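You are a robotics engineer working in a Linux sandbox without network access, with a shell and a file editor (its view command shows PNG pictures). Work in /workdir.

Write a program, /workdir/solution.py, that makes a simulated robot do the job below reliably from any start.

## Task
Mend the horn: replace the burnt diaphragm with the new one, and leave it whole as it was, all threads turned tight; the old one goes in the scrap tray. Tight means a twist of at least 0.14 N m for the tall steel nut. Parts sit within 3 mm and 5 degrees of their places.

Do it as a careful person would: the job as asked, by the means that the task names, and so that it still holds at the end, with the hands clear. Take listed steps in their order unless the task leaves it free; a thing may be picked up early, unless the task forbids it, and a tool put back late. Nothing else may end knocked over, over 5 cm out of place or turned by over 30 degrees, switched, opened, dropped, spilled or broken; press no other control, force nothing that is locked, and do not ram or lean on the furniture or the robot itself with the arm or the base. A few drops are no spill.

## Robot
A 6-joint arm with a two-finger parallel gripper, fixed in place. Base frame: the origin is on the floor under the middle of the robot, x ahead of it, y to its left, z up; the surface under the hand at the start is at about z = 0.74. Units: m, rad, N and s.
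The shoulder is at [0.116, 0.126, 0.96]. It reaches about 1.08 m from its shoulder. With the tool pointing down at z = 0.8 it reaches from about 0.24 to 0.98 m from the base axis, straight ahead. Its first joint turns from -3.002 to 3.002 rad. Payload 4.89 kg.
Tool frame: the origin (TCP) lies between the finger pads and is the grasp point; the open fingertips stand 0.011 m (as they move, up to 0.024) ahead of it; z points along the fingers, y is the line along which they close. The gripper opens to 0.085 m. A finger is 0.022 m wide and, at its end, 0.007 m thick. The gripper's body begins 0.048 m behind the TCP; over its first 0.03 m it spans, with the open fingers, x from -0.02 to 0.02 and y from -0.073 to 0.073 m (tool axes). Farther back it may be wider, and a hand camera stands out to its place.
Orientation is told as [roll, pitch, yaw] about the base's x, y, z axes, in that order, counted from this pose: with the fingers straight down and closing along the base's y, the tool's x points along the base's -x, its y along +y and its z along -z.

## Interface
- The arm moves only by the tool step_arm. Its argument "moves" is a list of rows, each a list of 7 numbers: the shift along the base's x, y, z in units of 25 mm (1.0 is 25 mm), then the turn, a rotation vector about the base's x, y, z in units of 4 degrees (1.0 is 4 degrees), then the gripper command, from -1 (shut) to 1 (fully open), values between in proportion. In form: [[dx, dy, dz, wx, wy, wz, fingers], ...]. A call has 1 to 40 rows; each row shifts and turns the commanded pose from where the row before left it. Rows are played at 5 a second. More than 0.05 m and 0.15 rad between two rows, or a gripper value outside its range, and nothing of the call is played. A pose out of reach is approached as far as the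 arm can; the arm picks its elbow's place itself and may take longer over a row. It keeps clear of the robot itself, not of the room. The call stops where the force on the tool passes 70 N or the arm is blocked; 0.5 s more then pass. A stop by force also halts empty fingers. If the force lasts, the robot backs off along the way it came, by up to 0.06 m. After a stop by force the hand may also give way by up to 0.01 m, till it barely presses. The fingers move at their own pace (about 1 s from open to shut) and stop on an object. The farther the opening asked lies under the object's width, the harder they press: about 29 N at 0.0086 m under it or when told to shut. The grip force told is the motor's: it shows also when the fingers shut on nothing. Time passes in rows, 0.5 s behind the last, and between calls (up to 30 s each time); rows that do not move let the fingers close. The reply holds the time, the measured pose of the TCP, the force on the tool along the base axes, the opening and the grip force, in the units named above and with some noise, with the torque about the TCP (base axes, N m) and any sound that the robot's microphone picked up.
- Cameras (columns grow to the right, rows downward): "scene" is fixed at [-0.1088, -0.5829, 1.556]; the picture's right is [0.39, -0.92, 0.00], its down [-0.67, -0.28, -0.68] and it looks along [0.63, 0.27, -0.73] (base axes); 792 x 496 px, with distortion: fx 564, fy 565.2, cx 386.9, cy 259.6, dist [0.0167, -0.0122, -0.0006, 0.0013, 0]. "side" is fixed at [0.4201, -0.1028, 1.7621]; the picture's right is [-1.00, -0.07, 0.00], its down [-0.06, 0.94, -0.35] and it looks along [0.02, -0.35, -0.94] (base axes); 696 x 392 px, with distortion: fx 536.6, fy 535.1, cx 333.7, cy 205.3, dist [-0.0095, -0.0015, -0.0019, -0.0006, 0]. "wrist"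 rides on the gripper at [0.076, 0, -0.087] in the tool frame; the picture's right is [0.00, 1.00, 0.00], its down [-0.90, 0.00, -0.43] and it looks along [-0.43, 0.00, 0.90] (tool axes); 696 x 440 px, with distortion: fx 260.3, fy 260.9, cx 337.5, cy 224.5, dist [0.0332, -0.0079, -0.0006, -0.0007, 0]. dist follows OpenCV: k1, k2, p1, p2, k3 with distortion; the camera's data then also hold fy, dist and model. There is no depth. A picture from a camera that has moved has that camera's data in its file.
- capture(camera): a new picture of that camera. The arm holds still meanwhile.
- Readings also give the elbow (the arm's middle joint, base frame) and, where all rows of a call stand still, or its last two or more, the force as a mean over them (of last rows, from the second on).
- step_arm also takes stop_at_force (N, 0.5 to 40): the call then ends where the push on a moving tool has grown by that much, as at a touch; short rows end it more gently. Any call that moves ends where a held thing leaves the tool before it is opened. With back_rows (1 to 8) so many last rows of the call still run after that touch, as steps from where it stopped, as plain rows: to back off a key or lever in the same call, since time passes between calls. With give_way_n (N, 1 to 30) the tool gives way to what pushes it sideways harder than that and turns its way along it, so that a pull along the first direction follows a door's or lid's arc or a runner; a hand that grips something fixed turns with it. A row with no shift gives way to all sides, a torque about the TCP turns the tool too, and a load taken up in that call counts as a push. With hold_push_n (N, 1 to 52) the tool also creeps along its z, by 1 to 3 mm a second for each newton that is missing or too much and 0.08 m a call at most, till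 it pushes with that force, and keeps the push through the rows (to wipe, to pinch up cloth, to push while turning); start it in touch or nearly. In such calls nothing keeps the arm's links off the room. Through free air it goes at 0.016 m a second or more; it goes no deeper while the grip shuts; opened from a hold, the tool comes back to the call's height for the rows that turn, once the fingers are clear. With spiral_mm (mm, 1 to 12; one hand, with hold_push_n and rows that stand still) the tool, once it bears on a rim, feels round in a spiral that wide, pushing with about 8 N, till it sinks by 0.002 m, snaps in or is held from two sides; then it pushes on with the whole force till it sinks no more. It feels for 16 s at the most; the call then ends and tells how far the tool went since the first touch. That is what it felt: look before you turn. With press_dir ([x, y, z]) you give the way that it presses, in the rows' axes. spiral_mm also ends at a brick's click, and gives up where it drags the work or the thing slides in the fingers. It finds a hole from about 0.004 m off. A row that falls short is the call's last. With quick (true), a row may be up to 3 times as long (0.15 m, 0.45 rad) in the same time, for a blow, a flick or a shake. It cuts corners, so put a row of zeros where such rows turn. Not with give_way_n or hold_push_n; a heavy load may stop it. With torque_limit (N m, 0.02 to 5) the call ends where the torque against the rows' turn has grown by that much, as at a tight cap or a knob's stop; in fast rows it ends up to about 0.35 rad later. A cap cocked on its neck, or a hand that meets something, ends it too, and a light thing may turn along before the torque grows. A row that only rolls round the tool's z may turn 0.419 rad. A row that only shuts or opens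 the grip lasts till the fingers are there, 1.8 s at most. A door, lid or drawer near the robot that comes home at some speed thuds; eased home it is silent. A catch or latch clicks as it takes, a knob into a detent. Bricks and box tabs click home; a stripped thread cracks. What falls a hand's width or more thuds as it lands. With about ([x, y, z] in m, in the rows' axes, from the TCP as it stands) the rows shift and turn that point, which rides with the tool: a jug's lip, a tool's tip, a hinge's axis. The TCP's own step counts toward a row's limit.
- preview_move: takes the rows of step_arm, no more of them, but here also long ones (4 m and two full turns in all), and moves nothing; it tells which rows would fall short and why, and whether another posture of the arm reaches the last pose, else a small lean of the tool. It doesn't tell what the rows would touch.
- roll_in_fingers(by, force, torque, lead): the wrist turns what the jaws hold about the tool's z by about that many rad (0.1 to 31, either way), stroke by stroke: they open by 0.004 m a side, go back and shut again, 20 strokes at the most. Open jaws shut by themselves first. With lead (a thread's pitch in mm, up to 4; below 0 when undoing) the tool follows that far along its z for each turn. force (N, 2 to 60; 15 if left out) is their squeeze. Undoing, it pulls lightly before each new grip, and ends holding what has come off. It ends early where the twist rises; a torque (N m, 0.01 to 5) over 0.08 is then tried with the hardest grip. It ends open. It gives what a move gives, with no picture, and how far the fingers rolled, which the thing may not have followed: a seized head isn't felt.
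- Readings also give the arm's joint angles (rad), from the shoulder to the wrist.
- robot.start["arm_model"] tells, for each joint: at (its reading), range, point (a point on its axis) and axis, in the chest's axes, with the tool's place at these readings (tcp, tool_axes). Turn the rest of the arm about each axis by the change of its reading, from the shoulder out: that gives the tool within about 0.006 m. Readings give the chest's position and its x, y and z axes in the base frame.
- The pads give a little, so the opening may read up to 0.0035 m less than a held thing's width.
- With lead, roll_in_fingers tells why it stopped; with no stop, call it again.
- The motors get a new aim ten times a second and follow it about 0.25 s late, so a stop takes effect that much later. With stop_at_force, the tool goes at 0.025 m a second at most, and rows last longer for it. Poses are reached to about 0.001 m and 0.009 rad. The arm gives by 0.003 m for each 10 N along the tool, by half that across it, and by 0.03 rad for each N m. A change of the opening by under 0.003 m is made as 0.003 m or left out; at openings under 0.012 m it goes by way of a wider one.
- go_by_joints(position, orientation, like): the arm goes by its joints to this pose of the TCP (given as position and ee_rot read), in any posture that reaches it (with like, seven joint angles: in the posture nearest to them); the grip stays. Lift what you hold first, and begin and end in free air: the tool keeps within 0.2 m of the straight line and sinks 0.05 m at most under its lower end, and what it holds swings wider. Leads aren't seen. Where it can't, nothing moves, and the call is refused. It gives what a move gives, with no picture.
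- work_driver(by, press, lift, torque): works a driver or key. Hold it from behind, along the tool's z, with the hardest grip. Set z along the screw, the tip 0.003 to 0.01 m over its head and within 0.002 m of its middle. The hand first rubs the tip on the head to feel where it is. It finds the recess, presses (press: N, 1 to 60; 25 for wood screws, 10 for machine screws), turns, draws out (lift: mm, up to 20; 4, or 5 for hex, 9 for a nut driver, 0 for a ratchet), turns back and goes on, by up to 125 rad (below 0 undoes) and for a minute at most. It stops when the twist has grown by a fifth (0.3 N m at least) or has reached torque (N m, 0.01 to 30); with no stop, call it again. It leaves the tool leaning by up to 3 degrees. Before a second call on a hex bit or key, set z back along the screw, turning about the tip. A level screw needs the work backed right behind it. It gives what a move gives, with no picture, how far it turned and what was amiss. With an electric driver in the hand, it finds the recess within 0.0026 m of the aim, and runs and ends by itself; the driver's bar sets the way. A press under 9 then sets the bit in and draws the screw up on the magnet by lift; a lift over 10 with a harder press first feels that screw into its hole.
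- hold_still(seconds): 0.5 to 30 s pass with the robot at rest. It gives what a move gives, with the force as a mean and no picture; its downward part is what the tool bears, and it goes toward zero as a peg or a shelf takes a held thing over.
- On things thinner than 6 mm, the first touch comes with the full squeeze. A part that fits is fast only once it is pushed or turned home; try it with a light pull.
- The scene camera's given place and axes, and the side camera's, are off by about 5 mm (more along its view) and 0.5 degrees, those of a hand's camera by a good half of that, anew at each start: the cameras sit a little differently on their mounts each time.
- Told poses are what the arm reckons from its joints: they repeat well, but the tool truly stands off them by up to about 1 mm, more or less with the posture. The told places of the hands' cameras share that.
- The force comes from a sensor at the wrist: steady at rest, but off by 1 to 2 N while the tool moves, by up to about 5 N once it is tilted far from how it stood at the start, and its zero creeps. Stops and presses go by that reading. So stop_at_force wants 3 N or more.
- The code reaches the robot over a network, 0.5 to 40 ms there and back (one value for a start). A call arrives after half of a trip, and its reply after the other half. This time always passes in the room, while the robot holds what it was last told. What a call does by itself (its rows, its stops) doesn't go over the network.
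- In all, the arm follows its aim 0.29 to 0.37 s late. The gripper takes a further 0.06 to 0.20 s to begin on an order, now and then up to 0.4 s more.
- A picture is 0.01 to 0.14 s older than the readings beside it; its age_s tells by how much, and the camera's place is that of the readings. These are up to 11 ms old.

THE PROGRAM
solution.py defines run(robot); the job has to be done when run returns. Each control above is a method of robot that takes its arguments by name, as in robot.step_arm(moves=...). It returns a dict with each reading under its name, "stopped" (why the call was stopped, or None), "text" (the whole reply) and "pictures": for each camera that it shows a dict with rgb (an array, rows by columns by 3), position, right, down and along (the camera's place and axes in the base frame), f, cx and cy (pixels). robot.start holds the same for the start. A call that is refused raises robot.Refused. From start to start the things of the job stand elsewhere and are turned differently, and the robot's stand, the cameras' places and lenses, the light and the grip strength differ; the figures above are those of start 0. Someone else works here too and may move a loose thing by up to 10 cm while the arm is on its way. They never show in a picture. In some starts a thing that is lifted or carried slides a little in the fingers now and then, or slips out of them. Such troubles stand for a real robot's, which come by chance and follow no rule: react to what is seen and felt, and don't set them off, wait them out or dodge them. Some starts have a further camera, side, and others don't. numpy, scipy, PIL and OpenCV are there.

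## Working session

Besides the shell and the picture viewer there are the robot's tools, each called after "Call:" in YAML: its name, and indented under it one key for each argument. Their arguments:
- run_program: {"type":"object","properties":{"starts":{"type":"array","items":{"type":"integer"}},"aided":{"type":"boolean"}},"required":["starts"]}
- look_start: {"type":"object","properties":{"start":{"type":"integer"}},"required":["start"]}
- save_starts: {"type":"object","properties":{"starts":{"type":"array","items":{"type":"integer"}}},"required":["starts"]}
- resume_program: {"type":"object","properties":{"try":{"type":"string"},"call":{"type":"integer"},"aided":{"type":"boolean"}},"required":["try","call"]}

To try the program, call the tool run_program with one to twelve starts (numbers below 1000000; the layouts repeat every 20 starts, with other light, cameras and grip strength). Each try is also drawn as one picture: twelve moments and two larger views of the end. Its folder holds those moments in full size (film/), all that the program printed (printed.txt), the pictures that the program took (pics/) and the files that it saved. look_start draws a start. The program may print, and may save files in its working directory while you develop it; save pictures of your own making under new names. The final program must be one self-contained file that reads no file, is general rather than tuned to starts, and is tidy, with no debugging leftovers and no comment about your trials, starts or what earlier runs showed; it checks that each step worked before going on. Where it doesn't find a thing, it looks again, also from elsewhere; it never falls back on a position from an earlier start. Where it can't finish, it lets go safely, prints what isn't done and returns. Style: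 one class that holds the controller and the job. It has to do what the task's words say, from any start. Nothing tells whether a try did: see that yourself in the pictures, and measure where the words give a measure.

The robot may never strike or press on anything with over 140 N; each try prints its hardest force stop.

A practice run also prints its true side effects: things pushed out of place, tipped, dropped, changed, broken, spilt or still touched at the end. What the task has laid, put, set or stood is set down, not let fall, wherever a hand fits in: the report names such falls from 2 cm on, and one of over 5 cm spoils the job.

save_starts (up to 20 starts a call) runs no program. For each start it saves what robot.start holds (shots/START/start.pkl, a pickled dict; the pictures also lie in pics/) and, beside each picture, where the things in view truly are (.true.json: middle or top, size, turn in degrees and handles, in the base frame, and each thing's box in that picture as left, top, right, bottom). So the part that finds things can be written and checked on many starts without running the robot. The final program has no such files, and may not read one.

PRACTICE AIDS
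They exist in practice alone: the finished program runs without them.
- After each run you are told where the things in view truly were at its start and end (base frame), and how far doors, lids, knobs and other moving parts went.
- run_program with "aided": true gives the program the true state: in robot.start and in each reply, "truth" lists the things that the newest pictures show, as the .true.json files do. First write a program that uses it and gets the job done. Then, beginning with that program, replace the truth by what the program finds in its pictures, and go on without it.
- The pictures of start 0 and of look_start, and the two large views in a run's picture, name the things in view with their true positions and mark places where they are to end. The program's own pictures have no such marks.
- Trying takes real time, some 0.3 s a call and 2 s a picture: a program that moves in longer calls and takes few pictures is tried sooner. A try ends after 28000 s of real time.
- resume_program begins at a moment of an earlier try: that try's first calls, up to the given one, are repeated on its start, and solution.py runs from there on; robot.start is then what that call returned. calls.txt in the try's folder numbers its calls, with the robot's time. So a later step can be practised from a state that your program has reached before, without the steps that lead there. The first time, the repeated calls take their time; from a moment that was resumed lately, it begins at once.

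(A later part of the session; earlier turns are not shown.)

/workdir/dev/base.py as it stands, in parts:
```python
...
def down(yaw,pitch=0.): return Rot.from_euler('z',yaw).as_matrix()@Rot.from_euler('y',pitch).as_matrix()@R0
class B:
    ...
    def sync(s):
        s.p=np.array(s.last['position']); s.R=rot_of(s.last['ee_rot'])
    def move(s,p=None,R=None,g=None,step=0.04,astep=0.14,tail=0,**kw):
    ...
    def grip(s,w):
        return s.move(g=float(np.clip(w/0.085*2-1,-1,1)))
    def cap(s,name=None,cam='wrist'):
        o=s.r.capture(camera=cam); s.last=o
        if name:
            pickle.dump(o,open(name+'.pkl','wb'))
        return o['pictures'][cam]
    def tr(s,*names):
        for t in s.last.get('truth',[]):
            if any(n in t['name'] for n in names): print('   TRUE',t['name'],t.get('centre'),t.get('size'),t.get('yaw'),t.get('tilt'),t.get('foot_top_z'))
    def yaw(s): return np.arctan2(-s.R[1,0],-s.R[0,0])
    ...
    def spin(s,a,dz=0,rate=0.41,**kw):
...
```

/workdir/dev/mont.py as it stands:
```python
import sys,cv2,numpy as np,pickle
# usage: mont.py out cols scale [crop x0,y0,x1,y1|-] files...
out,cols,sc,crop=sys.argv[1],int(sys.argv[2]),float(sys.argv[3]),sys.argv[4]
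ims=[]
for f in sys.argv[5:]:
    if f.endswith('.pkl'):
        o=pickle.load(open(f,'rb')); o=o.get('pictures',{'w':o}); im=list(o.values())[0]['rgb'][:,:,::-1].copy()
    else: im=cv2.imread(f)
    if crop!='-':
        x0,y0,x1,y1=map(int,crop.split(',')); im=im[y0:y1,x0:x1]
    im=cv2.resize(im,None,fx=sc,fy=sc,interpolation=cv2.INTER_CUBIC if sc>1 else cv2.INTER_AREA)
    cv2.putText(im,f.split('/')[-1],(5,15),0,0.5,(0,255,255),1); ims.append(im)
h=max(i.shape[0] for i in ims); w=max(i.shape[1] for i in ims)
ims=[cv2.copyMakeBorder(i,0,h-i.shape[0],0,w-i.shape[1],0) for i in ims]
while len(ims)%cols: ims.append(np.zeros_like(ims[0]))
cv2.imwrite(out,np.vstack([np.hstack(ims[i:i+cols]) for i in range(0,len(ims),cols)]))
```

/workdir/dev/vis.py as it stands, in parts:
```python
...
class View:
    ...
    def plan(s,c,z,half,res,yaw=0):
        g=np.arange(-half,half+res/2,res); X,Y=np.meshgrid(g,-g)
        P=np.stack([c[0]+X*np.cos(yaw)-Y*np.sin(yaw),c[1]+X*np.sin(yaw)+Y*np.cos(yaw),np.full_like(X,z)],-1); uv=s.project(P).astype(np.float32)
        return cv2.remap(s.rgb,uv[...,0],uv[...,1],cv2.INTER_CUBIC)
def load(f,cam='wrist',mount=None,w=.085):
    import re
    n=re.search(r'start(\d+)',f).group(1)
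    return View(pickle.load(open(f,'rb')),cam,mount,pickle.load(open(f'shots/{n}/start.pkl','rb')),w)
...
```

View /workdir/dev/a.png

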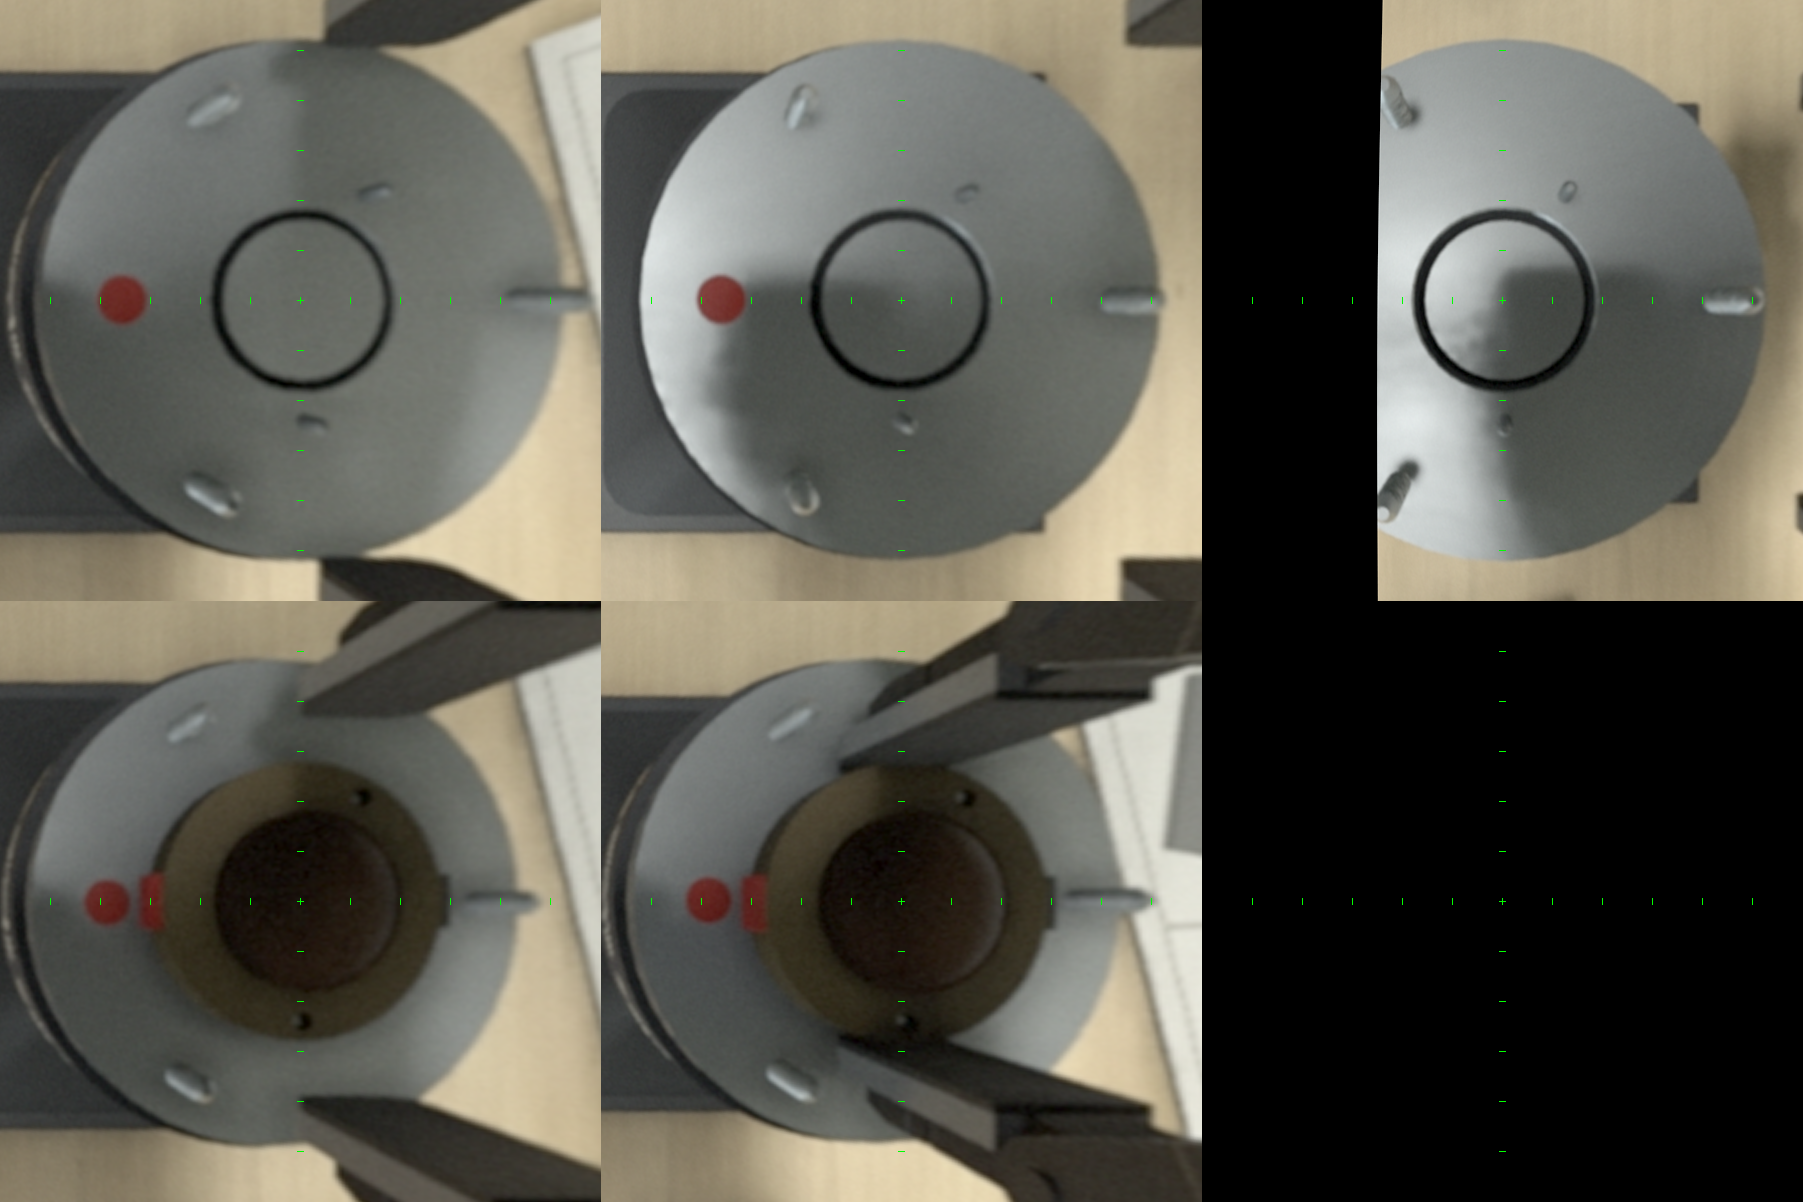

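```bash
cd /workdir; cat > dev/g2.py <<'E'
import sys; sys.path.insert(0,'dev')
from vis import *
cal=pickle.load(open('dev/cal.pkl','rb'))
def show(im,g=.8): return ((im[...,::-1].clip(0,255)/255)**g*255).astype(np.uint8)
ims=[]
for s in cal:
    x=cal[s]; m=x[4:10]
    f=f'runs/010_start{s}/d1.pkl'; t=[t for t in pickle.load(open(f,'rb'))['truth'] if t['name']=='new diaphragm'][0]
    v=load(f,mount=m)
    im=show(v.plan(t['centre'][:2],.775,.045,.0002,np.radians(t['yaw']+90)))
    for k in range(-40,41,10):
        cv2.line(im,(225+k*5,222),(225+k*5,228),(0,255,0)); cv2.line(im,(222,225+k*5),(228,225+k*5),(0,255,0))
    ims.append(im)
print(t)
cv2.imwrite('dev/a.png',np.vstack([np.hstack(ims[:4]),np.hstack(ims[4:])]))
E
python dev/g2.py; python dev/mont.py dev/b.png 4 2 220,190,460,420 runs/006_start9/new1.pkl runs/006_start9/new3.pkl runs/006_start9/new5.pkl runs/007_start9/seated.pkl runs/005_start9/held1.pkl runs/005_start9/put2.pkl runs/008_start9/n1.pkl runs/008_start9/n2.pkl runs/006_start9/ring52.pkl runs/006_start9/ringup.pkl runs/008_start9/r3.pkl runs/005_start9/cover2.pkl
```

```text
{'name': 'new diaphragm', 'centre': [0.655, -0.336, 0.773], 'size': [0.056, 0.06, 0.018], 'yaw': -87.0, 'tilt': 0, 'foot_top_z': [0.764, 0.782]}
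```

View /workdir/dev/a.png

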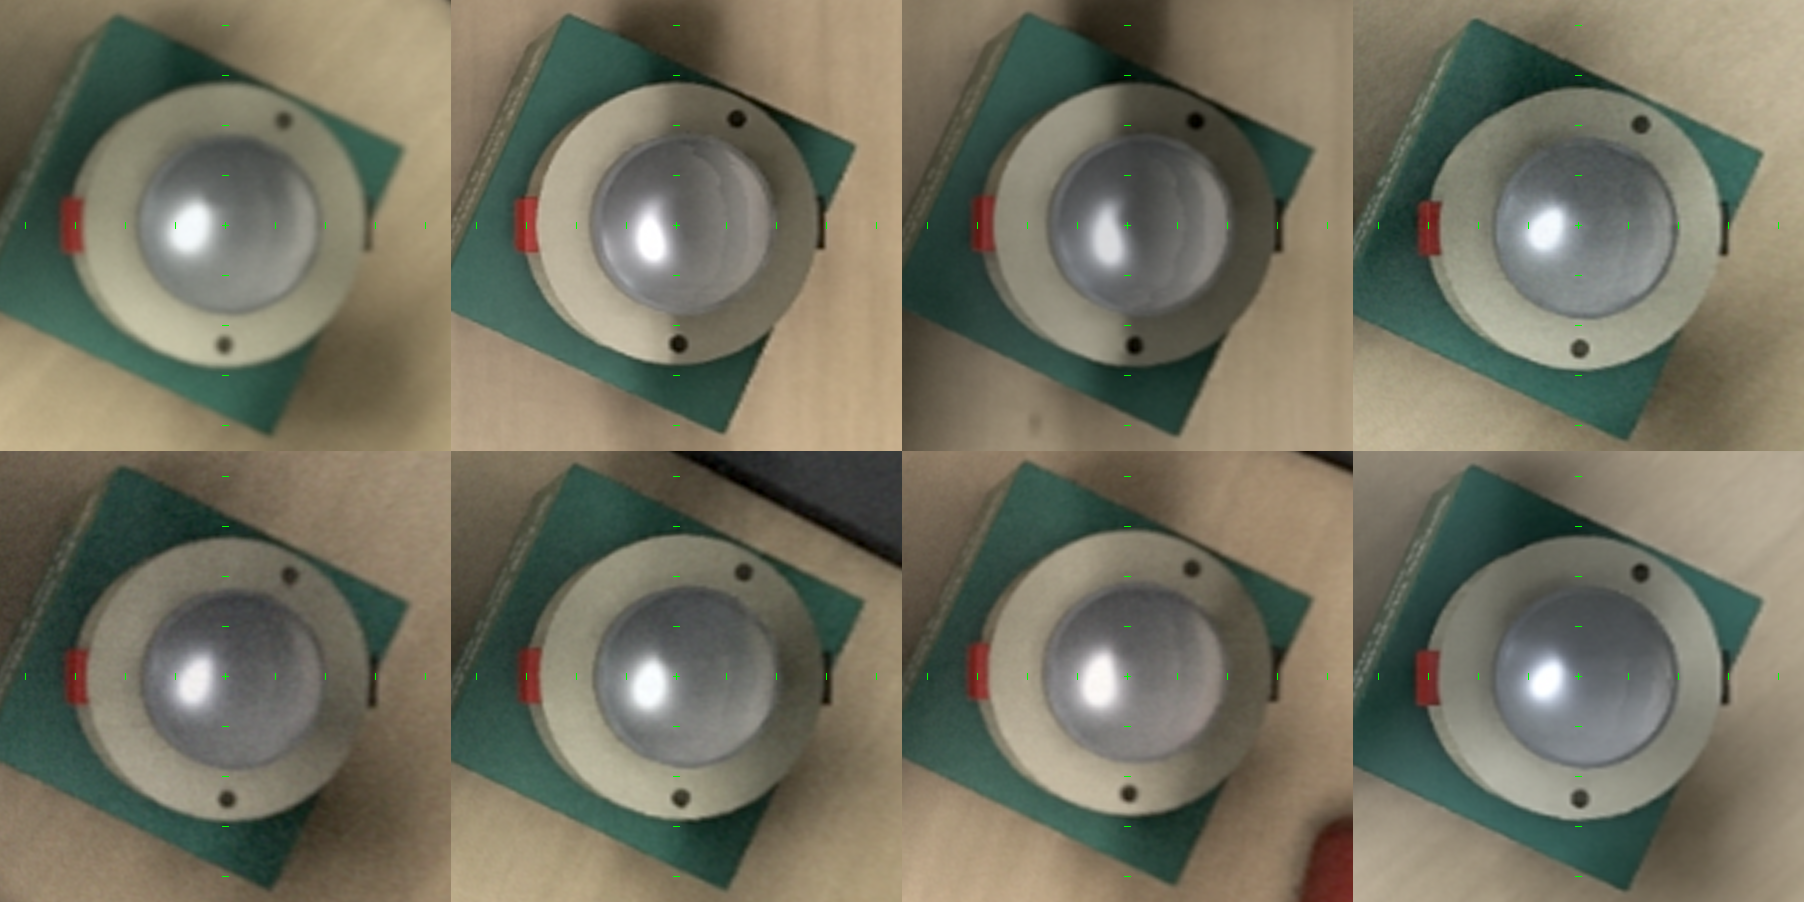

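View /workdir/dev/b.png

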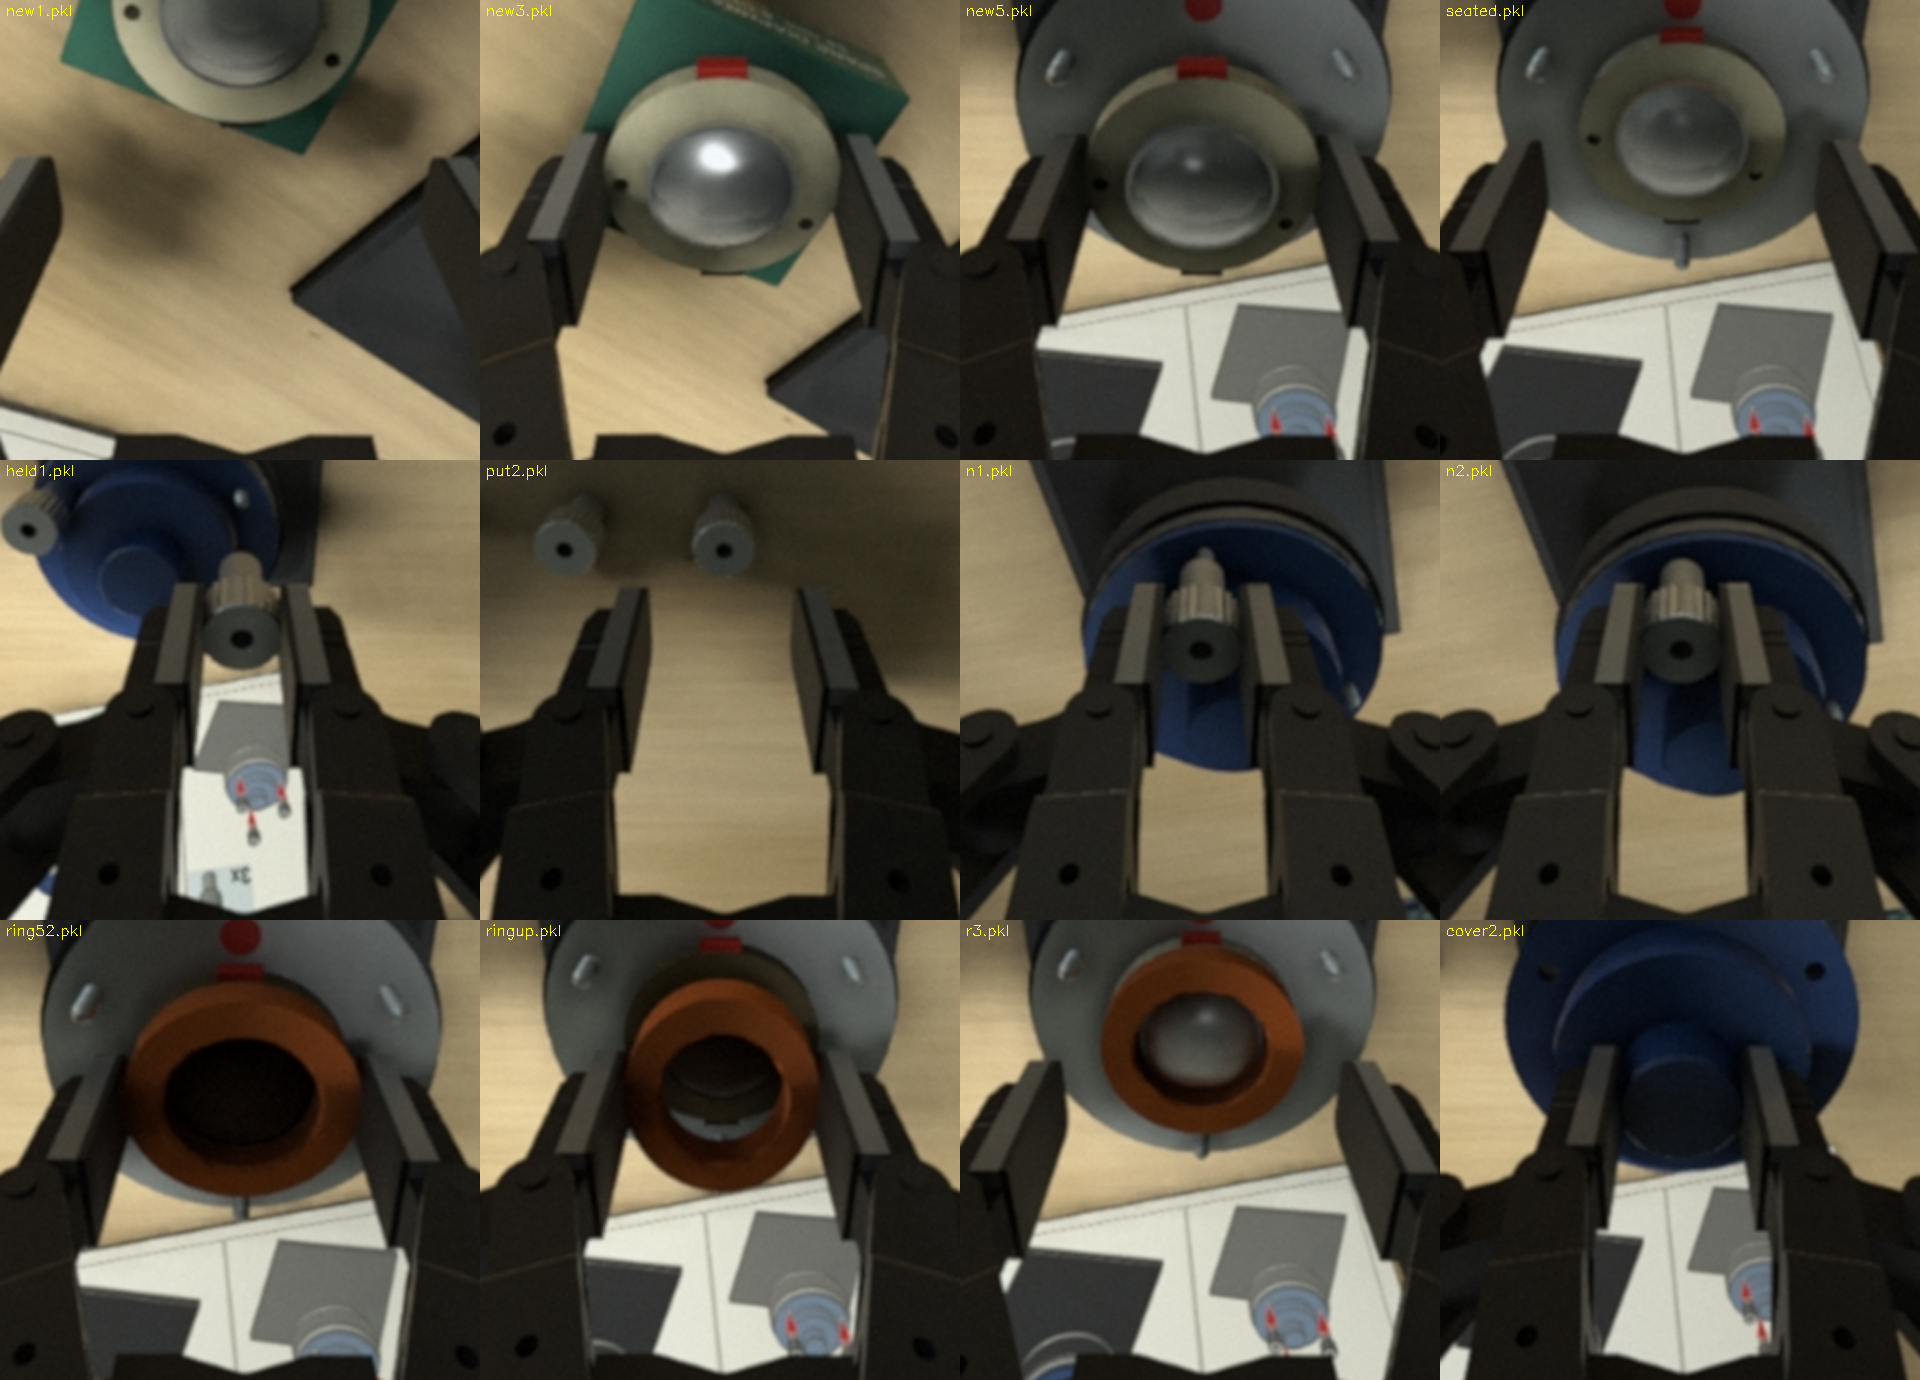

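```bash
cd /workdir; sed -n '/^def run/,$p' runs/009_start9/solution.py; tail -30 runs/009_start9/printed.txt | cut -c1-220; tail -5 runs/009_start9/calls.txt; sed -n '338,350p' runs/008_start9/calls.txt | cut -c1-200
python - <<'E'
import pickle,numpy as np
for s in range(20):
    o=pickle.load(open(f'shots/{s}/start.pkl','rb')); q=o['joint angles']; m=o['arm_model']
    print(s,o['position'],o['ee_rot'],q,round(q[0]-o['ee_rot'][2]-q[6],3), m['joints'][0]['point'] if 'joints' in m else list(m), o['chest position'])
print(m)
E
```

```text
def run(robot):
    b=B(robot); b.g=-1
    N=np.array([0.626,0.26])
    b.move(b.p-[0,0,0.0007],tail=2)
    for k in range(8):
        print('--- stroke',k)
        o=b.spin(-5.7,dz=-0.0009,torque_limit=0.1); b.note(robot.hold_still(seconds=0.5),'still'); b.cap(); b.tr('steel')
        if o['stopped']: break
        if k<2:
            b.move(b.p+[0,0,0.0015],tail=3); b.move(b.p-[0,0,0.0015])
        b.grip(0.026); b.spin(5.7); b.grip(0); 
    b.grip(0.026); b.spin(1.5); b.move(tail=3); b.grip(0); b.move(tail=3)
    for k in range(14):
        o=b.spin(-0.05); 
        if abs(o['wrist_torque'][2])>0.24: break
    b.note(robot.hold_still(seconds=1),'still'); b.cap(); b.tr('steel','body')
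    b.grip(0.026); b.move(tail=3); b.grip(0); b.move(tail=3)
    for k in range(12):
        o=b.spin(0.03); 
    b.cap(); b.tr('steel','body')
    b.grip(0.03); b.move(b.p+[0,0,0.1]); b.spin(-b.yaw())
    log=[]
    b.move([0.584,0.26,1.0],down(0))
    for d,w in [((0,0,-0.002),(0,0,0)),((0,0,0.002),(0,0,0)),((0.0005,0,0),(0,0,0)),((-0.0005,0,0),(0,0,0)),((0,0.0005,0),(0,0,0)),((0,-0.0005,0),(0,0,0)),((0,0,0),(0,0,0.003)),((0,0,0),(0,0,-0.003)),((0,0,0),(0,0,0))]:
        for k in range(10):
            o=b.move(b.p+d,Rot.from_rotvec(w).as_matrix()@b.R); log.append((b.p.copy(),b.R.copy(),o))
    pickle.dump((robot.start,log),open('log.pkl','wb'))
move t 1091.0 p [0.5834, 0.2604, 0.9997] r [0.005, 0.0, 0.021] F [0.4, 0.0, 0.5] T [-0.01, 0.03, 0.02] w 0.0304 gf 0.1 stop None
      ['joint angles: [0.229, 0.236, 0.0, 1.677, 1.915, 1.566, 0.208]', "joints allow a turn about the tool's z of: [2.793, -3.142]"] []
move t 1091.8 p [0.5834, 0.2604, 0.9998] r [0.005, 0.0, 0.012] F [-0.2, -0.7, 0.3] T [0.08, -0.06, 0.02] w 0.0304 gf 0.1 stop None
      ['joint angles: [0.229, 0.236, 0.0, 1.677, 1.915, 1.566, 0.216]', "joints allow a turn about the tool's z of: [2.793, -3.142]"] []
move t 1092.7 p [0.5834, 0.2604, 0.9997] r [0.005, 0.0, 0.012] F [-0.1, -0.6, 0.4] T [0.06, -0.04, 0.02] w 0.0304 gf 0.0 stop None
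      ['joint angles: [0.229, 0.236, 0.0, 1.677, 1.915, 1.566, 0.216]', "joints allow a turn about the tool's z of: [2.793, -3.142]"] []
move t 1093.5 p [0.5834, 0.2604, 0.9997] r [0.005, 0.0, 0.012] F [0.0, -0.8, 0.4] T [0.09, -0.03, 0.01] w 0.0304 gf 0.2 stop None
      ['joint angles: [0.229, 0.236, 0.0, 1.677, 1.915, 1.566, 0.216]', "joints allow a turn about the tool's z of: [2.793, -3.142]"] []
move t 1094.3 p [0.5838, 0.2595, 0.9999] r [0.005, 0.0, 0.003] F [0.3, -0.5, 0.3] T [0.05, 0.03, 0.02] w 0.0304 gf 0.1 stop None
      ['joint angles: [0.227, 0.236, 0.0, 1.677, 1.915, 1.566, 0.223]', "joints allow a turn about the tool's z of: [2.793, -3.142]"] []
move t 1095.2 p [0.5838, 0.2596, 0.9999] r [0.005, 0.0, 0.003] F [0.2, -0.4, 0.3] T [0.05, 0.01, 0.02] w 0.0304 gf 0.0 stop None
      ['mean force: [0.3, -0.38, 0.33]', 'joint angles: [0.227, 0.236, 0.0, 1.677, 1.915, 1.566, 0.223]', "joints allow a turn about the tool's z of: [2.793, -3.142]"] []
move t 1096.0 p [0.5838, 0.2596, 0.9999] r [0.005, 0.0, 0.003] F [0.4, -0.2, 0.4] T [0.01, 0.04, 0.01] w 0.0304 gf 0.0 stop None
      ['mean force: [0.29, -0.41, 0.33]', 'joint angles: [0.227, 0.236, 0.0, 1.677, 1.915, 1.566, 0.223]', "joints allow a turn about the tool's z of: [2.793, -3.142]"] []
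move t 1096.8 p [0.5838, 0.2596, 0.9999] r [0.005, 0.0, 0.003] F [0.3, -0.4, 0.5] T [0.04, 0.02, 0.01] w 0.0304 gf 0.2 stop None
      ['mean force: [0.29, -0.41, 0.32]', 'joint angles: [0.227, 0.236, 0.0, 1.677, 1.915, 1.566, 0.223]', "joints allow a turn about the tool's z of: [2.793, -3.142]"] []
move t 1097.7 p [0.5838, 0.2596, 0.9999] r [0.005, 0.0, 0.003] F [0.3, -0.5, 0.5] T [0.05, 0.04, 0.02] w 0.0304 gf 0.1 stop None
      ['mean force: [0.3, -0.41, 0.33]', 'joint angles: [0.227, 0.236, 0.0, 1.677, 1.915, 1.566, 0.223]', "joints allow a turn about the tool's z of: [2.793, -3.142]"] []
move t 1098.5 p [0.5838, 0.2596, 0.9999] r [0.005, 0.0, 0.003] F [0.5, -0.6, 0.2] T [0.06, 0.05, 0.01] w 0.0304 gf 0.0 stop None
      ['mean force: [0.3, -0.41, 0.3]', 'joint angles: [0.227, 0.236, 0.0, 1.677, 1.915, 1.566, 0.223]', "joints allow a turn about the tool's z of: [2.793, -3.142]"] []
move t 1099.3 p [0.5838, 0.2596, 0.9999] r [0.005, 0.0, 0.003] F [0.2, -0.5, 0.4] T [0.06, 0.02, 0.02] w 0.0304 gf 0.0 stop None
      ['mean force: [0.34, -0.44, 0.34]', 'joint angles: [0.227, 0.236, 0.0, 1.677, 1.915, 1.566, 0.223]', "joints allow a turn about the tool's z of: [2.793, -3.142]"] []
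move t 1100.2 p [0.5838, 0.2596, 0.9999] r [0.005, 0.0, 0.003] F [0.5, -0.3, 0.4] T [0.03, 0.05, 0.01] w 0.0304 gf 0.0 stop None
      ['mean force: [0.32, -0.41, 0.33]', 'joint angles: [0.227, 0.236, 0.0, 1.677, 1.915, 1.566, 0.223]', "joints allow a turn about the tool's z of: [2.793, -3.142]"] []
move t 1101.0 p [0.5838, 0.2596, 0.9999] r [0.005, 0.0, 0.003] F [0.2, -0.5, 0.3] T [0.06, 0.02, 0.02] w 0.0304 gf 0.1 stop None
      ['mean force: [0.31, -0.39, 0.33]', 'joint angles: [0.227, 0.236, 0.0, 1.677, 1.915, 1.566, 0.223]', "joints allow a turn about the tool's z of: [2.793, -3.142]"] []
move t 1101.8 p [0.5838, 0.2596, 0.9999] r [0.005, 0.0, 0.003] F [0.2, -0.5, 0.4] T [0.05, 0.01, 0.02] w 0.0304 gf 0.2 stop None
      ['mean force: [0.28, -0.42, 0.33]', 'joint angles: [0.227, 0.236, 0.0, 1.677, 1.915, 1.566, 0.223]', "joints allow a turn about the tool's z of: [2.793, -3.142]"] []
move t 1102.7 p [0.5838, 0.2596, 0.9999] r [0.005, 0.0, 0.003] F [0.3, -0.4, 0.4] T [0.04, 0.03, 0.02] w 0.0304 gf 0.1 stop None
      ['mean force: [0.31, -0.43, 0.34]', 'joint angles: [0.227, 0.236, 0.0, 1.677, 1.915, 1.566, 0.223]', "joints allow a turn about the tool's z of: [2.793, -3.142]"] []
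503 1099.3 s step_arm
504 1100.2 s step_arm
505 1101.0 s step_arm
506 1101.8 s step_arm
507 1102.7 s step_arm
338 926.3 s step_arm
339 927.1 s step_arm
340 928.0 s step_arm
341 928.0 s capture
342 930.6 s step_arm
343 930.6 s capture
0 [0.5425, -0.0699, 1.1029] [0.0, 0.0, -0.001] [-0.421, -0.051, 0.0, 1.723, 1.672, 1.571, -0.421] 0.001 ['at', 'range', 'point', 'axis', 'slides', 'tcp', 'tool_axes'] [-0.0, -0.0001, 0.96]
1 [0.5097, -0.1938, 1.0814] [0.0, 0.001, -0.002] [-0.684, -0.038, 0.0, 1.765, 1.726, 1.573, -0.682] 0.0 ['at', 'range', 'point', 'axis', 'slides', 'tcp', 'tool_axes'] [-0.0002, -0.0001, 0.96]
2 [0.2363, -0.4408, 1.0439] [0.002, -0.004, 0.0] [-1.478, -0.056, 0.0, 1.88, 1.822, 1.567, -1.478] 0.0 ['at', 'range', 'point', 'axis', 'slides', 'tcp', 'tool_axes'] [-0.0001, -0.0001, 0.9599]
3 [0.4733, 0.4171, 1.0494] [-0.001, 0.0, 0.0] [0.559, 0.209, 0.0, 1.576, 1.787, 1.571, 0.559] 0.0 ['at', 'range', 'point', 'axis', 'slides', 'tcp', 'tool_axes'] [0.0002, 0.0002, 0.96]
4 [0.3642, 0.446, 1.0798] [0.0, 0.0, 0.0] [0.721, 0.086, 0.0, 1.644, 1.728, 1.571, 0.721] 0.0 ['at', 'range', 'point', 'axis', 'slides', 'tcp', 'tool_axes'] [0.0002, 0.0001, 0.9599]
5 [0.2642, -0.511, 1.1168] [0.0, 0.0, 0.0] [-1.436, 0.099, 0.0, 1.532, 1.634, 1.571, -1.436] 0.0 ['at', 'range', 'point', 'axis', 'slides', 'tcp', 'tool_axes'] [-0.0001, -0.0002, 0.96]
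6 [0.4001, -0.199, 1.0572] [-0.002, 0.002, 0.0] [-0.874, -0.274, 0.0, 2.023, 1.751, 1.574, -0.874] 0.0 ['at', 'range', 'point', 'axis', 'slides', 'tcp', 'tool_axes'] [0.0002, 0.0, 0.96]
7 [0.4928, 0.2691, 1.1126] [0.004, -0.005, 0.005] [0.29, -0.002, 0.0, 1.651, 1.656, 1.569, 0.284] 0.001 ['at', 'range', 'point', 'axis', 'slides', 'tcp', 'tool_axes'] [0.0001, -0.0001, 0.96]
8 [0.5574, 0.1842, 1.1012] [0.0, 0.0, 0.002] [0.099, 0.054, 0.0, 1.621, 1.677, 1.571, 0.098] -0.001 ['at', 'range', 'point', 'axis', 'slides', 'tcp', 'tool_axes'] [0.0001, -0.0002, 0.9601]
9 [0.532, 0.1769, 1.06] [0.0, 0.0, 0.0] [0.089, 0.007, 0.0, 1.777, 1.784, 1.571, 0.089] 0.0 ['at', 'range', 'point', 'axis', 'slides', 'tcp', 'tool_axes'] [0.0001, -0.0001, 0.9602]
10 [0.3167, -0.4149, 1.0559] [-0.002, 0.0, 0.0] [-1.295, -0.031, 0.0, 1.826, 1.796, 1.573, -1.295] 0.0 ['at', 'range', 'point', 'axis', 'slides', 'tcp', 'tool_axes'] [-0.0001, 0.0001, 0.96]
11 [0.4793, 0.2125, 1.0864] [0.0, -0.002, 0.0] [0.18, -0.089, 0.0, 1.801, 1.712, 1.571, 0.18] 0.0 ['at', 'range', 'point', 'axis', 'slides', 'tcp', 'tool_axes'] [0.0002, -0.0, 0.96]
12 [0.599, 0.0292, 1.1416] [0.0, -0.001, 0.0] [-0.197, 0.072, 0.0, 1.501, 1.573, 1.571, -0.195] -0.002 ['at', 'range', 'point', 'axis', 'slides', 'tcp', 'tool_axes'] [-0.0, -0.0002, 0.9601]
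13 [0.5055, 0.1999, 1.1143] [0.0, 0.0, 0.0] [0.143, -0.051, 0.0, 1.693, 1.644, 1.571, 0.143] 0.0 ['at', 'range', 'point', 'axis', 'slides', 'tcp', 'tool_axes'] [-0.0003, 0.0001, 0.9598]
14 [0.5503, 0.0743, 1.09] [0.0, 0.0, 0.0] [-0.124, -0.026, 0.0, 1.733, 1.707, 1.569, -0.122] -0.002 ['at', 'range', 'point', 'axis', 'slides', 'tcp', 'tool_axes'] [0.0001, -0.0001, 0.9599]
15 [0.6118, 0.011, 1.0471] [0.001, -0.002, 0.0] [-0.227, 0.127, 0.0, 1.681, 1.81, 1.569, -0.227] 0.0 ['at', 'range', 'point', 'axis', 'slides', 'tcp', 'tool_axes'] [-0.0, -0.0, 0.9601]
16 [0.1195, -0.5115, 1.0576] [0.0, 0.0, 0.0] [-1.719, 0.035, 0.0, 1.756, 1.789, 1.571, -1.719] 0.0 ['at', 'range', 'point', 'axis', 'slides', 'tcp', 'tool_axes'] [0.0001, -0.0001, 0.9601]
17 [0.5334, 0.0935, 1.0645] [0.002, -0.001, -0.004] [-0.087, -0.049, 0.0, 1.82, 1.772, 1.569, -0.084] 0.001 ['at', 'range', 'point', 'axis', 'slides', 'tcp', 'tool_axes'] [-0.0, -0.0001, 0.96]
18 [0.4746, -0.2925, 1.0507] [0.0, 0.0, 0.0] [-0.881, 0.019, 0.0, 1.789, 1.808, 1.571, -0.881] 0.0 ['at', 'range', 'point', 'axis', 'slides', 'tcp', 'tool_axes'] [-0.0001, 0.0002, 0.9602]
19 [0.2202, -0.4697, 1.0822] [0.0, 0.0, 0.0] [-1.515, -0.023, 0.0, 1.749, 1.726, 1.571, -1.515] 0.0 ['at', 'range', 'point', 'axis', 'slides', 'tcp', 'tool_axes'] [-0.0, -0.0001, 0.96]
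{'at': [-1.51512, -0.02251, 0.0, 1.74882, 1.727, 1.57097, -1.51442], 'range': [[-2.96706, 2.96706], [-1.65806, 1.95477], [0.0, 0.0], [0.03491, 2.86234], [-1.15192, 4.76475], [-2.96706, 2.96706], [-3.05433, 3.05433]], 'point': [[0.06, 0.0, 0.0], [0.1978, 0.0077, 0.0], [0.1978, 0.0077, 0.0], [0.0665, 0.0099, 0.4249], [0.088, -0.3767, 0.3642], [0.2148, -0.3697, 0.3642], [0.2204, -0.4696, 0.2642]], 'axis': [[0.0, 0.0, 1.0], [0.9984, 0.0557, 0.0], [0.0, 0.0, 0.0], [0.9984, 0.0557, 0.0], [-0.9984, -0.0557, 0.0], [-0.0557, 0.9984, -0.0006], [-0.0001, -0.0006, -1.0]], 'slides': [False, False, False, False, False, False, False], 'tcp': [0.2204, -0.4696, 0.1222], 'tool_axes': [[-1.0, 0.0007, 0.0001], [0.0007, 1.0, -0.0006], [-0.0001, -0.0006, -1.0]]}
```

```bash
cd /workdir; grep -v "joint angles" runs/009_start9/printed.txt | head -130 | cut -c1-150 | grep -v "^move" | head -80; grep -n capture runs/009_start9/calls.txt | tail -14
```

```text
--- stroke 0
spin t 935.7 p [0.6262, 0.26, 0.8975] r [0.002, 0.009, -2.801] F [1.3, -1.3, 3.2] T [-0.03, 0.02, 0.04] w 0.0199 gf 35.6 stop None
still t 936.7 p [0.6262, 0.26, 0.8975] r [0.002, 0.009, -2.803] F [1.2, -1.5, 3.5] T [-0.01, 0.02, 0.0] w 0.0199 gf 35.4 stop None
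   TRUE tall steel nut [0.626, 0.26, 0.871] [0.02, 0.02, 0.033] 110.0 0 [0.854, 0.887]
   TRUE tall steel nut [0.45, 0.45, 0.756] [0.02, 0.02, 0.033] -91.0 0 [0.74, 0.773]
   TRUE tall steel nut [0.45, 0.5, 0.756] [0.02, 0.02, 0.033] 157.0 0 [0.74, 0.773]
spin t 943.4 p [0.626, 0.2603, 0.8965] r [-0.002, 0.005, 2.903] F [0.1, -0.7, -1.1] T [0.11, -0.01, 0.01] w 0.026 gf 0.1 stop None
--- stroke 1
spin t 948.7 p [0.6261, 0.26, 0.8956] r [0.0, 0.009, -2.799] F [0.3, -1.3, 2.5] T [0.11, 0.03, 0.04] w 0.0191 gf 35.3 stop None
still t 949.7 p [0.6261, 0.26, 0.8956] r [0.0, 0.009, -2.805] F [0.2, -1.6, 2.4] T [0.16, 0.0, 0.04] w 0.0191 gf 36.2 stop None
   TRUE tall steel nut [0.626, 0.26, 0.87] [0.02, 0.02, 0.033] 140.0 0 [0.853, 0.886]
   TRUE tall steel nut [0.45, 0.45, 0.756] [0.02, 0.02, 0.033] -91.0 0 [0.74, 0.773]
   TRUE tall steel nut [0.45, 0.5, 0.756] [0.02, 0.02, 0.033] 157.0 0 [0.74, 0.773]
spin t 958.8 p [0.6258, 0.2604, 0.8949] r [-0.007, 0.002, 2.903] F [0.8, -0.9, -0.6] T [0.12, 0.1, 0.02] w 0.0265 gf 0.1 stop None
--- stroke 2
spin t 964.3 p [0.6255, 0.2599, 0.8943] r [0.004, 0.01, -2.805] F [0.4, -1.1, 2.4] T [-0.1, 0.1, 0.05] w 0.0185 gf 36.2 stop None
still t 965.3 p [0.6255, 0.2599, 0.8943] r [0.004, 0.01, -2.805] F [0.1, -0.9, 2.7] T [-0.09, 0.06, 0.02] w 0.0185 gf 35.9 stop None
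   TRUE tall steel nut [0.626, 0.26, 0.869] [0.02, 0.02, 0.033] 176.0 0 [0.853, 0.886]
   TRUE tall steel nut [0.45, 0.45, 0.756] [0.02, 0.02, 0.033] -91.0 0 [0.74, 0.773]
   TRUE tall steel nut [0.45, 0.5, 0.756] [0.02, 0.02, 0.033] 157.0 0 [0.74, 0.773]
spin t 969.8 p [0.6257, 0.2603, 0.8937] r [-0.007, 0.002, 2.903] F [0.0, -1.4, 0.0] T [0.18, -0.01, 0.01] w 0.0256 gf 0.1 stop None
--- stroke 3
spin t 975.6 p [0.6264, 0.2601, 0.8929] r [0.002, 0.014, -2.801] F [3.2, -0.6, 2.0] T [0.08, -0.12, 0.05] w 0.0189 gf 35.5 stop None
still t 976.6 p [0.6264, 0.2601, 0.8929] r [0.002, 0.014, -2.803] F [3.1, -0.6, 1.9] T [0.09, -0.15, 0.04] w 0.0189 gf 35.2 stop None
   TRUE tall steel nut [0.626, 0.26, 0.868] [0.02, 0.02, 0.033] -140.0 0 [0.852, 0.885]
   TRUE tall steel nut [0.45, 0.45, 0.756] [0.02, 0.02, 0.033] -91.0 0 [0.74, 0.773]
   TRUE tall steel nut [0.45, 0.5, 0.756] [0.02, 0.02, 0.033] 157.0 0 [0.74, 0.773]
spin t 981.5 p [0.6261, 0.2606, 0.8921] r [-0.007, 0.004, 2.903] F [0.3, -0.7, -0.4] T [0.11, 0.02, 0.01] w 0.0256 gf 0.1 stop None
--- stroke 4
spin t 986.5 p [0.6259, 0.26, 0.891] r [0.003, 0.002, -1.498] F [0.3, -2.0, 0.3] T [0.14, 0.07, -0.01] w 0.0195 gf 35.9 stop stopped in row 13: the to
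still t 987.5 p [0.6259, 0.26, 0.891] r [0.005, 0.002, -1.496] F [0.2, -2.1, 0.4] T [0.18, 0.06, 0.0] w 0.0195 gf 36.3 stop None
   TRUE tall steel nut [0.626, 0.26, 0.868] [0.02, 0.02, 0.033] -29.0 0 [0.851, 0.884]
spin t 990.0 p [0.6261, 0.2599, 0.891] r [0.009, -0.002, 0.007] F [0.3, -0.9, -0.1] T [0.13, 0.02, 0.02] w 0.026 gf 0.0 stop None
spin t 994.9 p [0.6262, 0.2602, 0.8909] r [0.005, -0.002, -0.044] F [0.5, -0.6, -0.3] T [0.09, 0.06, 0.05] w 0.0189 gf 36.2 stop None
spin t 995.7 p [0.6262, 0.2601, 0.8909] r [0.004, -0.002, -0.093] F [1.0, -0.6, -0.1] T [0.09, 0.13, 0.04] w 0.0189 gf 36.1 stop None
spin t 996.5 p [0.6262, 0.2601, 0.8909] r [0.003, -0.002, -0.145] F [0.5, -0.8, -0.4] T [0.07, 0.06, 0.05] w 0.0189 gf 35.8 stop None
spin t 997.4 p [0.6262, 0.2602, 0.8909] r [0.002, 0.0, -0.192] F [0.4, -1.1, -0.1] T [0.1, 0.04, 0.08] w 0.0189 gf 35.8 stop None
spin t 998.2 p [0.6262, 0.2601, 0.8909] r [0.002, -0.004, -0.239] F [0.9, -0.5, -0.5] T [-0.01, 0.21, 0.09] w 0.0189 gf 35.4 stop None
spin t 999.1 p [0.6262, 0.2601, 0.8909] r [0.001, -0.002, -0.295] F [0.6, -1.6, 0.2] T [0.16, 0.2, 0.1] w 0.0189 gf 35.8 stop None
spin t 1000.0 p [0.6262, 0.2601, 0.8909] r [0.002, -0.005, -0.34] F [1.3, -1.4, -0.5] T [0.11, 0.25, 0.11] w 0.0189 gf 35.9 stop None
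spin t 1001.0 p [0.6262, 0.2601, 0.8909] r [0.002, -0.002, -0.396] F [0.9, -0.9, -0.2] T [0.07, 0.23, 0.0] w 0.0189 gf 36.1 stop None
spin t 1001.8 p [0.6262, 0.2601, 0.8909] r [0.002, -0.004, -0.438] F [0.9, -0.4, 0.2] T [-0.03, 0.21, 0.11] w 0.0189 gf 35.8 stop None
spin t 1002.7 p [0.6262, 0.26, 0.8909] r [0.002, -0.002, -0.492] F [1.0, 0.2, 0.2] T [-0.07, 0.17, 0.1] w 0.0189 gf 35.8 stop None
spin t 1003.5 p [0.6262, 0.26, 0.8909] r [0.001, -0.003, -0.543] F [0.7, -0.6, 0.0] T [0.01, 0.2, 0.1] w 0.0189 gf 36.0 stop None
spin t 1004.3 p [0.6262, 0.26, 0.8909] r [0.002, -0.002, -0.592] F [0.3, -0.8, 0.3] T [0.01, 0.15, 0.09] w 0.0189 gf 35.5 stop None
spin t 1005.2 p [0.6262, 0.26, 0.8908] r [0.003, -0.002, -0.644] F [0.8, -0.4, -0.6] T [-0.01, 0.24, 0.09] w 0.0189 gf 35.5 stop None
spin t 1006.0 p [0.6261, 0.26, 0.8908] r [0.004, -0.004, -0.69] F [1.6, -0.9, -0.3] T [0.06, 0.37, 0.1] w 0.0189 gf 36.3 stop None
still t 1007.5 p [0.6261, 0.26, 0.8908] r [0.004, -0.004, -0.69] F [1.5, -0.6, -0.3] T [0.05, 0.35, 0.08] w 0.0189 gf 36.0 stop None
   TRUE tall steel nut [0.626, 0.26, 0.868] [0.02, 0.02, 0.033] -65.0 0 [0.851, 0.884]
   TRUE horn body [0.584, 0.26, 0.799] [0.17, 0.17, 0.118] -90.0 0 [0.74, 0.858]
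spin t 1014.3 p [0.6261, 0.26, 0.8911] r [0.003, -0.004, -0.67] F [0.7, -0.6, -0.3] T [0.08, 0.07, 0.0] w 0.0185 gf 35.7 stop None
spin t 1015.1 p [0.6262, 0.26, 0.8911] r [0.004, -0.002, -0.633] F [0.7, -1.0, 0.5] T [0.17, 0.07, 0.0] w 0.0185 gf 35.9 stop None
spin t 1016.0 p [0.6262, 0.26, 0.8911] r [0.004, -0.002, -0.607] F [0.5, -0.7, 0.2] T [0.09, 0.06, -0.01] w 0.0185 gf 35.9 stop None
spin t 1016.8 p [0.6262, 0.26, 0.8911] r [0.003, -0.002, -0.578] F [0.1, -0.8, 0.3] T [0.08, 0.0, 0.0] w 0.0185 gf 36.2 stop None
spin t 1017.6 p [0.6262, 0.26, 0.8911] r [0.004, -0.002, -0.548] F [-0.1, -0.6, 0.3] T [0.09, -0.02, 0.0] w 0.0185 gf 35.8 stop None
spin t 1018.5 p [0.6262, 0.26, 0.8911] r [0.005, -0.002, -0.52] F [0.4, 0.3, 0.2] T [-0.13, 0.19, -0.01] w 0.0185 gf 35.7 stop None
spin t 1019.3 p [0.6262, 0.26, 0.8911] r [0.003, -0.002, -0.485] F [0.4, -0.8, -0.1] T [0.13, 0.03, -0.01] w 0.0185 gf 35.9 stop None
spin t 1020.1 p [0.6263, 0.26, 0.8911] r [0.005, 0.0, -0.459] F [-0.2, -0.6, 0.0] T [0.09, -0.06, -0.01] w 0.0185 gf 36.1 stop None
spin t 1021.0 p [0.6263, 0.26, 0.8911] r [0.005, 0.0, -0.424] F [0.9, -0.6, -0.5] T [0.1, 0.11, 0.0] w 0.0185 gf 35.3 stop None
spin t 1021.8 p [0.6263, 0.26, 0.8912] r [0.005, 0.0, -0.398] F [0.5, -1.4, -1.0] T [0.2, 0.05, -0.01] w 0.0185 gf 36.4 stop None
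spin t 1022.6 p [0.6263, 0.26, 0.8912] r [0.005, 0.0, -0.368] F [0.3, -0.2, -0.3] T [0.02, 0.02, 0.0] w 0.0185 gf 36.2 stop None
spin t 1023.5 p [0.6264, 0.26, 0.8912] r [0.006, 0.0, -0.333] F [0.3, -0.4, 0.5] T [0.04, 0.01, -0.01] w 0.0185 gf 36.0 stop None
   TRUE tall steel nut [0.626, 0.26, 0.868] [0.02, 0.02, 0.033] -43.0 0 [0.851, 0.884]
   TRUE horn body [0.584, 0.26, 0.799] [0.17, 0.17, 0.118] -90.0 0 [0.74, 0.858]
spin t 1026.8 p [0.626, 0.2597, 0.9911] r [0.005, 0.0, 0.005] F [-0.1, -0.5, -1.0] T [0.08, -0.03, 0.0] w 0.0304 gf 0.1 stop None
316:316 903.7 s capture
321:321 907.9 s capture
323:323 910.3 s capture
326:326 912.1 s capture
335:335 921.4 s capture
341:341 928.0 s capture
343:343 930.6 s capture
347:347 936.7 s capture
355:355 949.7 s capture
363:363 965.3 s capture
369:369 976.6 s capture
375:375 987.5 s capture
396:396 1007.5 s capture
413:413 1023.5 s capture
```

```bash
cd /workdir; cat dev/base.py > solution.py; cat >> solution.py <<'E'
def run(robot):
    b=B(robot); b.g=-1
    def note(o,tag=''):
        b.last=o; print(tag,o['time_s'],'z',o['position'][2],'yaw',o['ee_rot'][2],'q6',o['joint angles'][6],'F',o['force'],'Tz',o['wrist_torque'][2],'w',o['grip_width'],(o['stopped'] or '')[:90], [l for l in o['text'].split('\n') if 'sound' in l or 'heard' in l]); return o
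    b.note=note
    b.grip(0.027); b.move([0.626,0.26,0.895],down(b.yaw())); 
    for k in range(3):
        b.spin(b.last['joint angles'][6]+2.8); b.grip(0)
        o=b.spin(-5.6,dz=-0.0005,rate=0.06,torque_limit=0.08) if False else None
        for j in range(3):
            o=b.spin(-1.86,dz=-0.0002,rate=0.05,torque_limit=0.08)
            if o['stopped']: break
        if o['stopped']: break
        b.grip(0.027)
    print(o['text'])
    note(robot.hold_still(seconds=0.6),'still'); b.cap(); b.tr('steel')
    for k in range(16):
        o=b.spin(-0.03); o=b.move(tail=1)
        if abs(o['wrist_torque'][2])>0.27: break
    note(robot.hold_still(seconds=2),'still'); b.cap(); b.tr('steel','body')
    b.grip(0.027); b.sync(); b.move(tail=3); b.grip(0); b.move(tail=3)
    for k in range(14):
        o=b.spin(0.02); 
    b.cap(); b.tr('steel','body')
    b.grip(0.03); b.move(b.p+[0,0,0.1])
E
```

```text
(no output)
```

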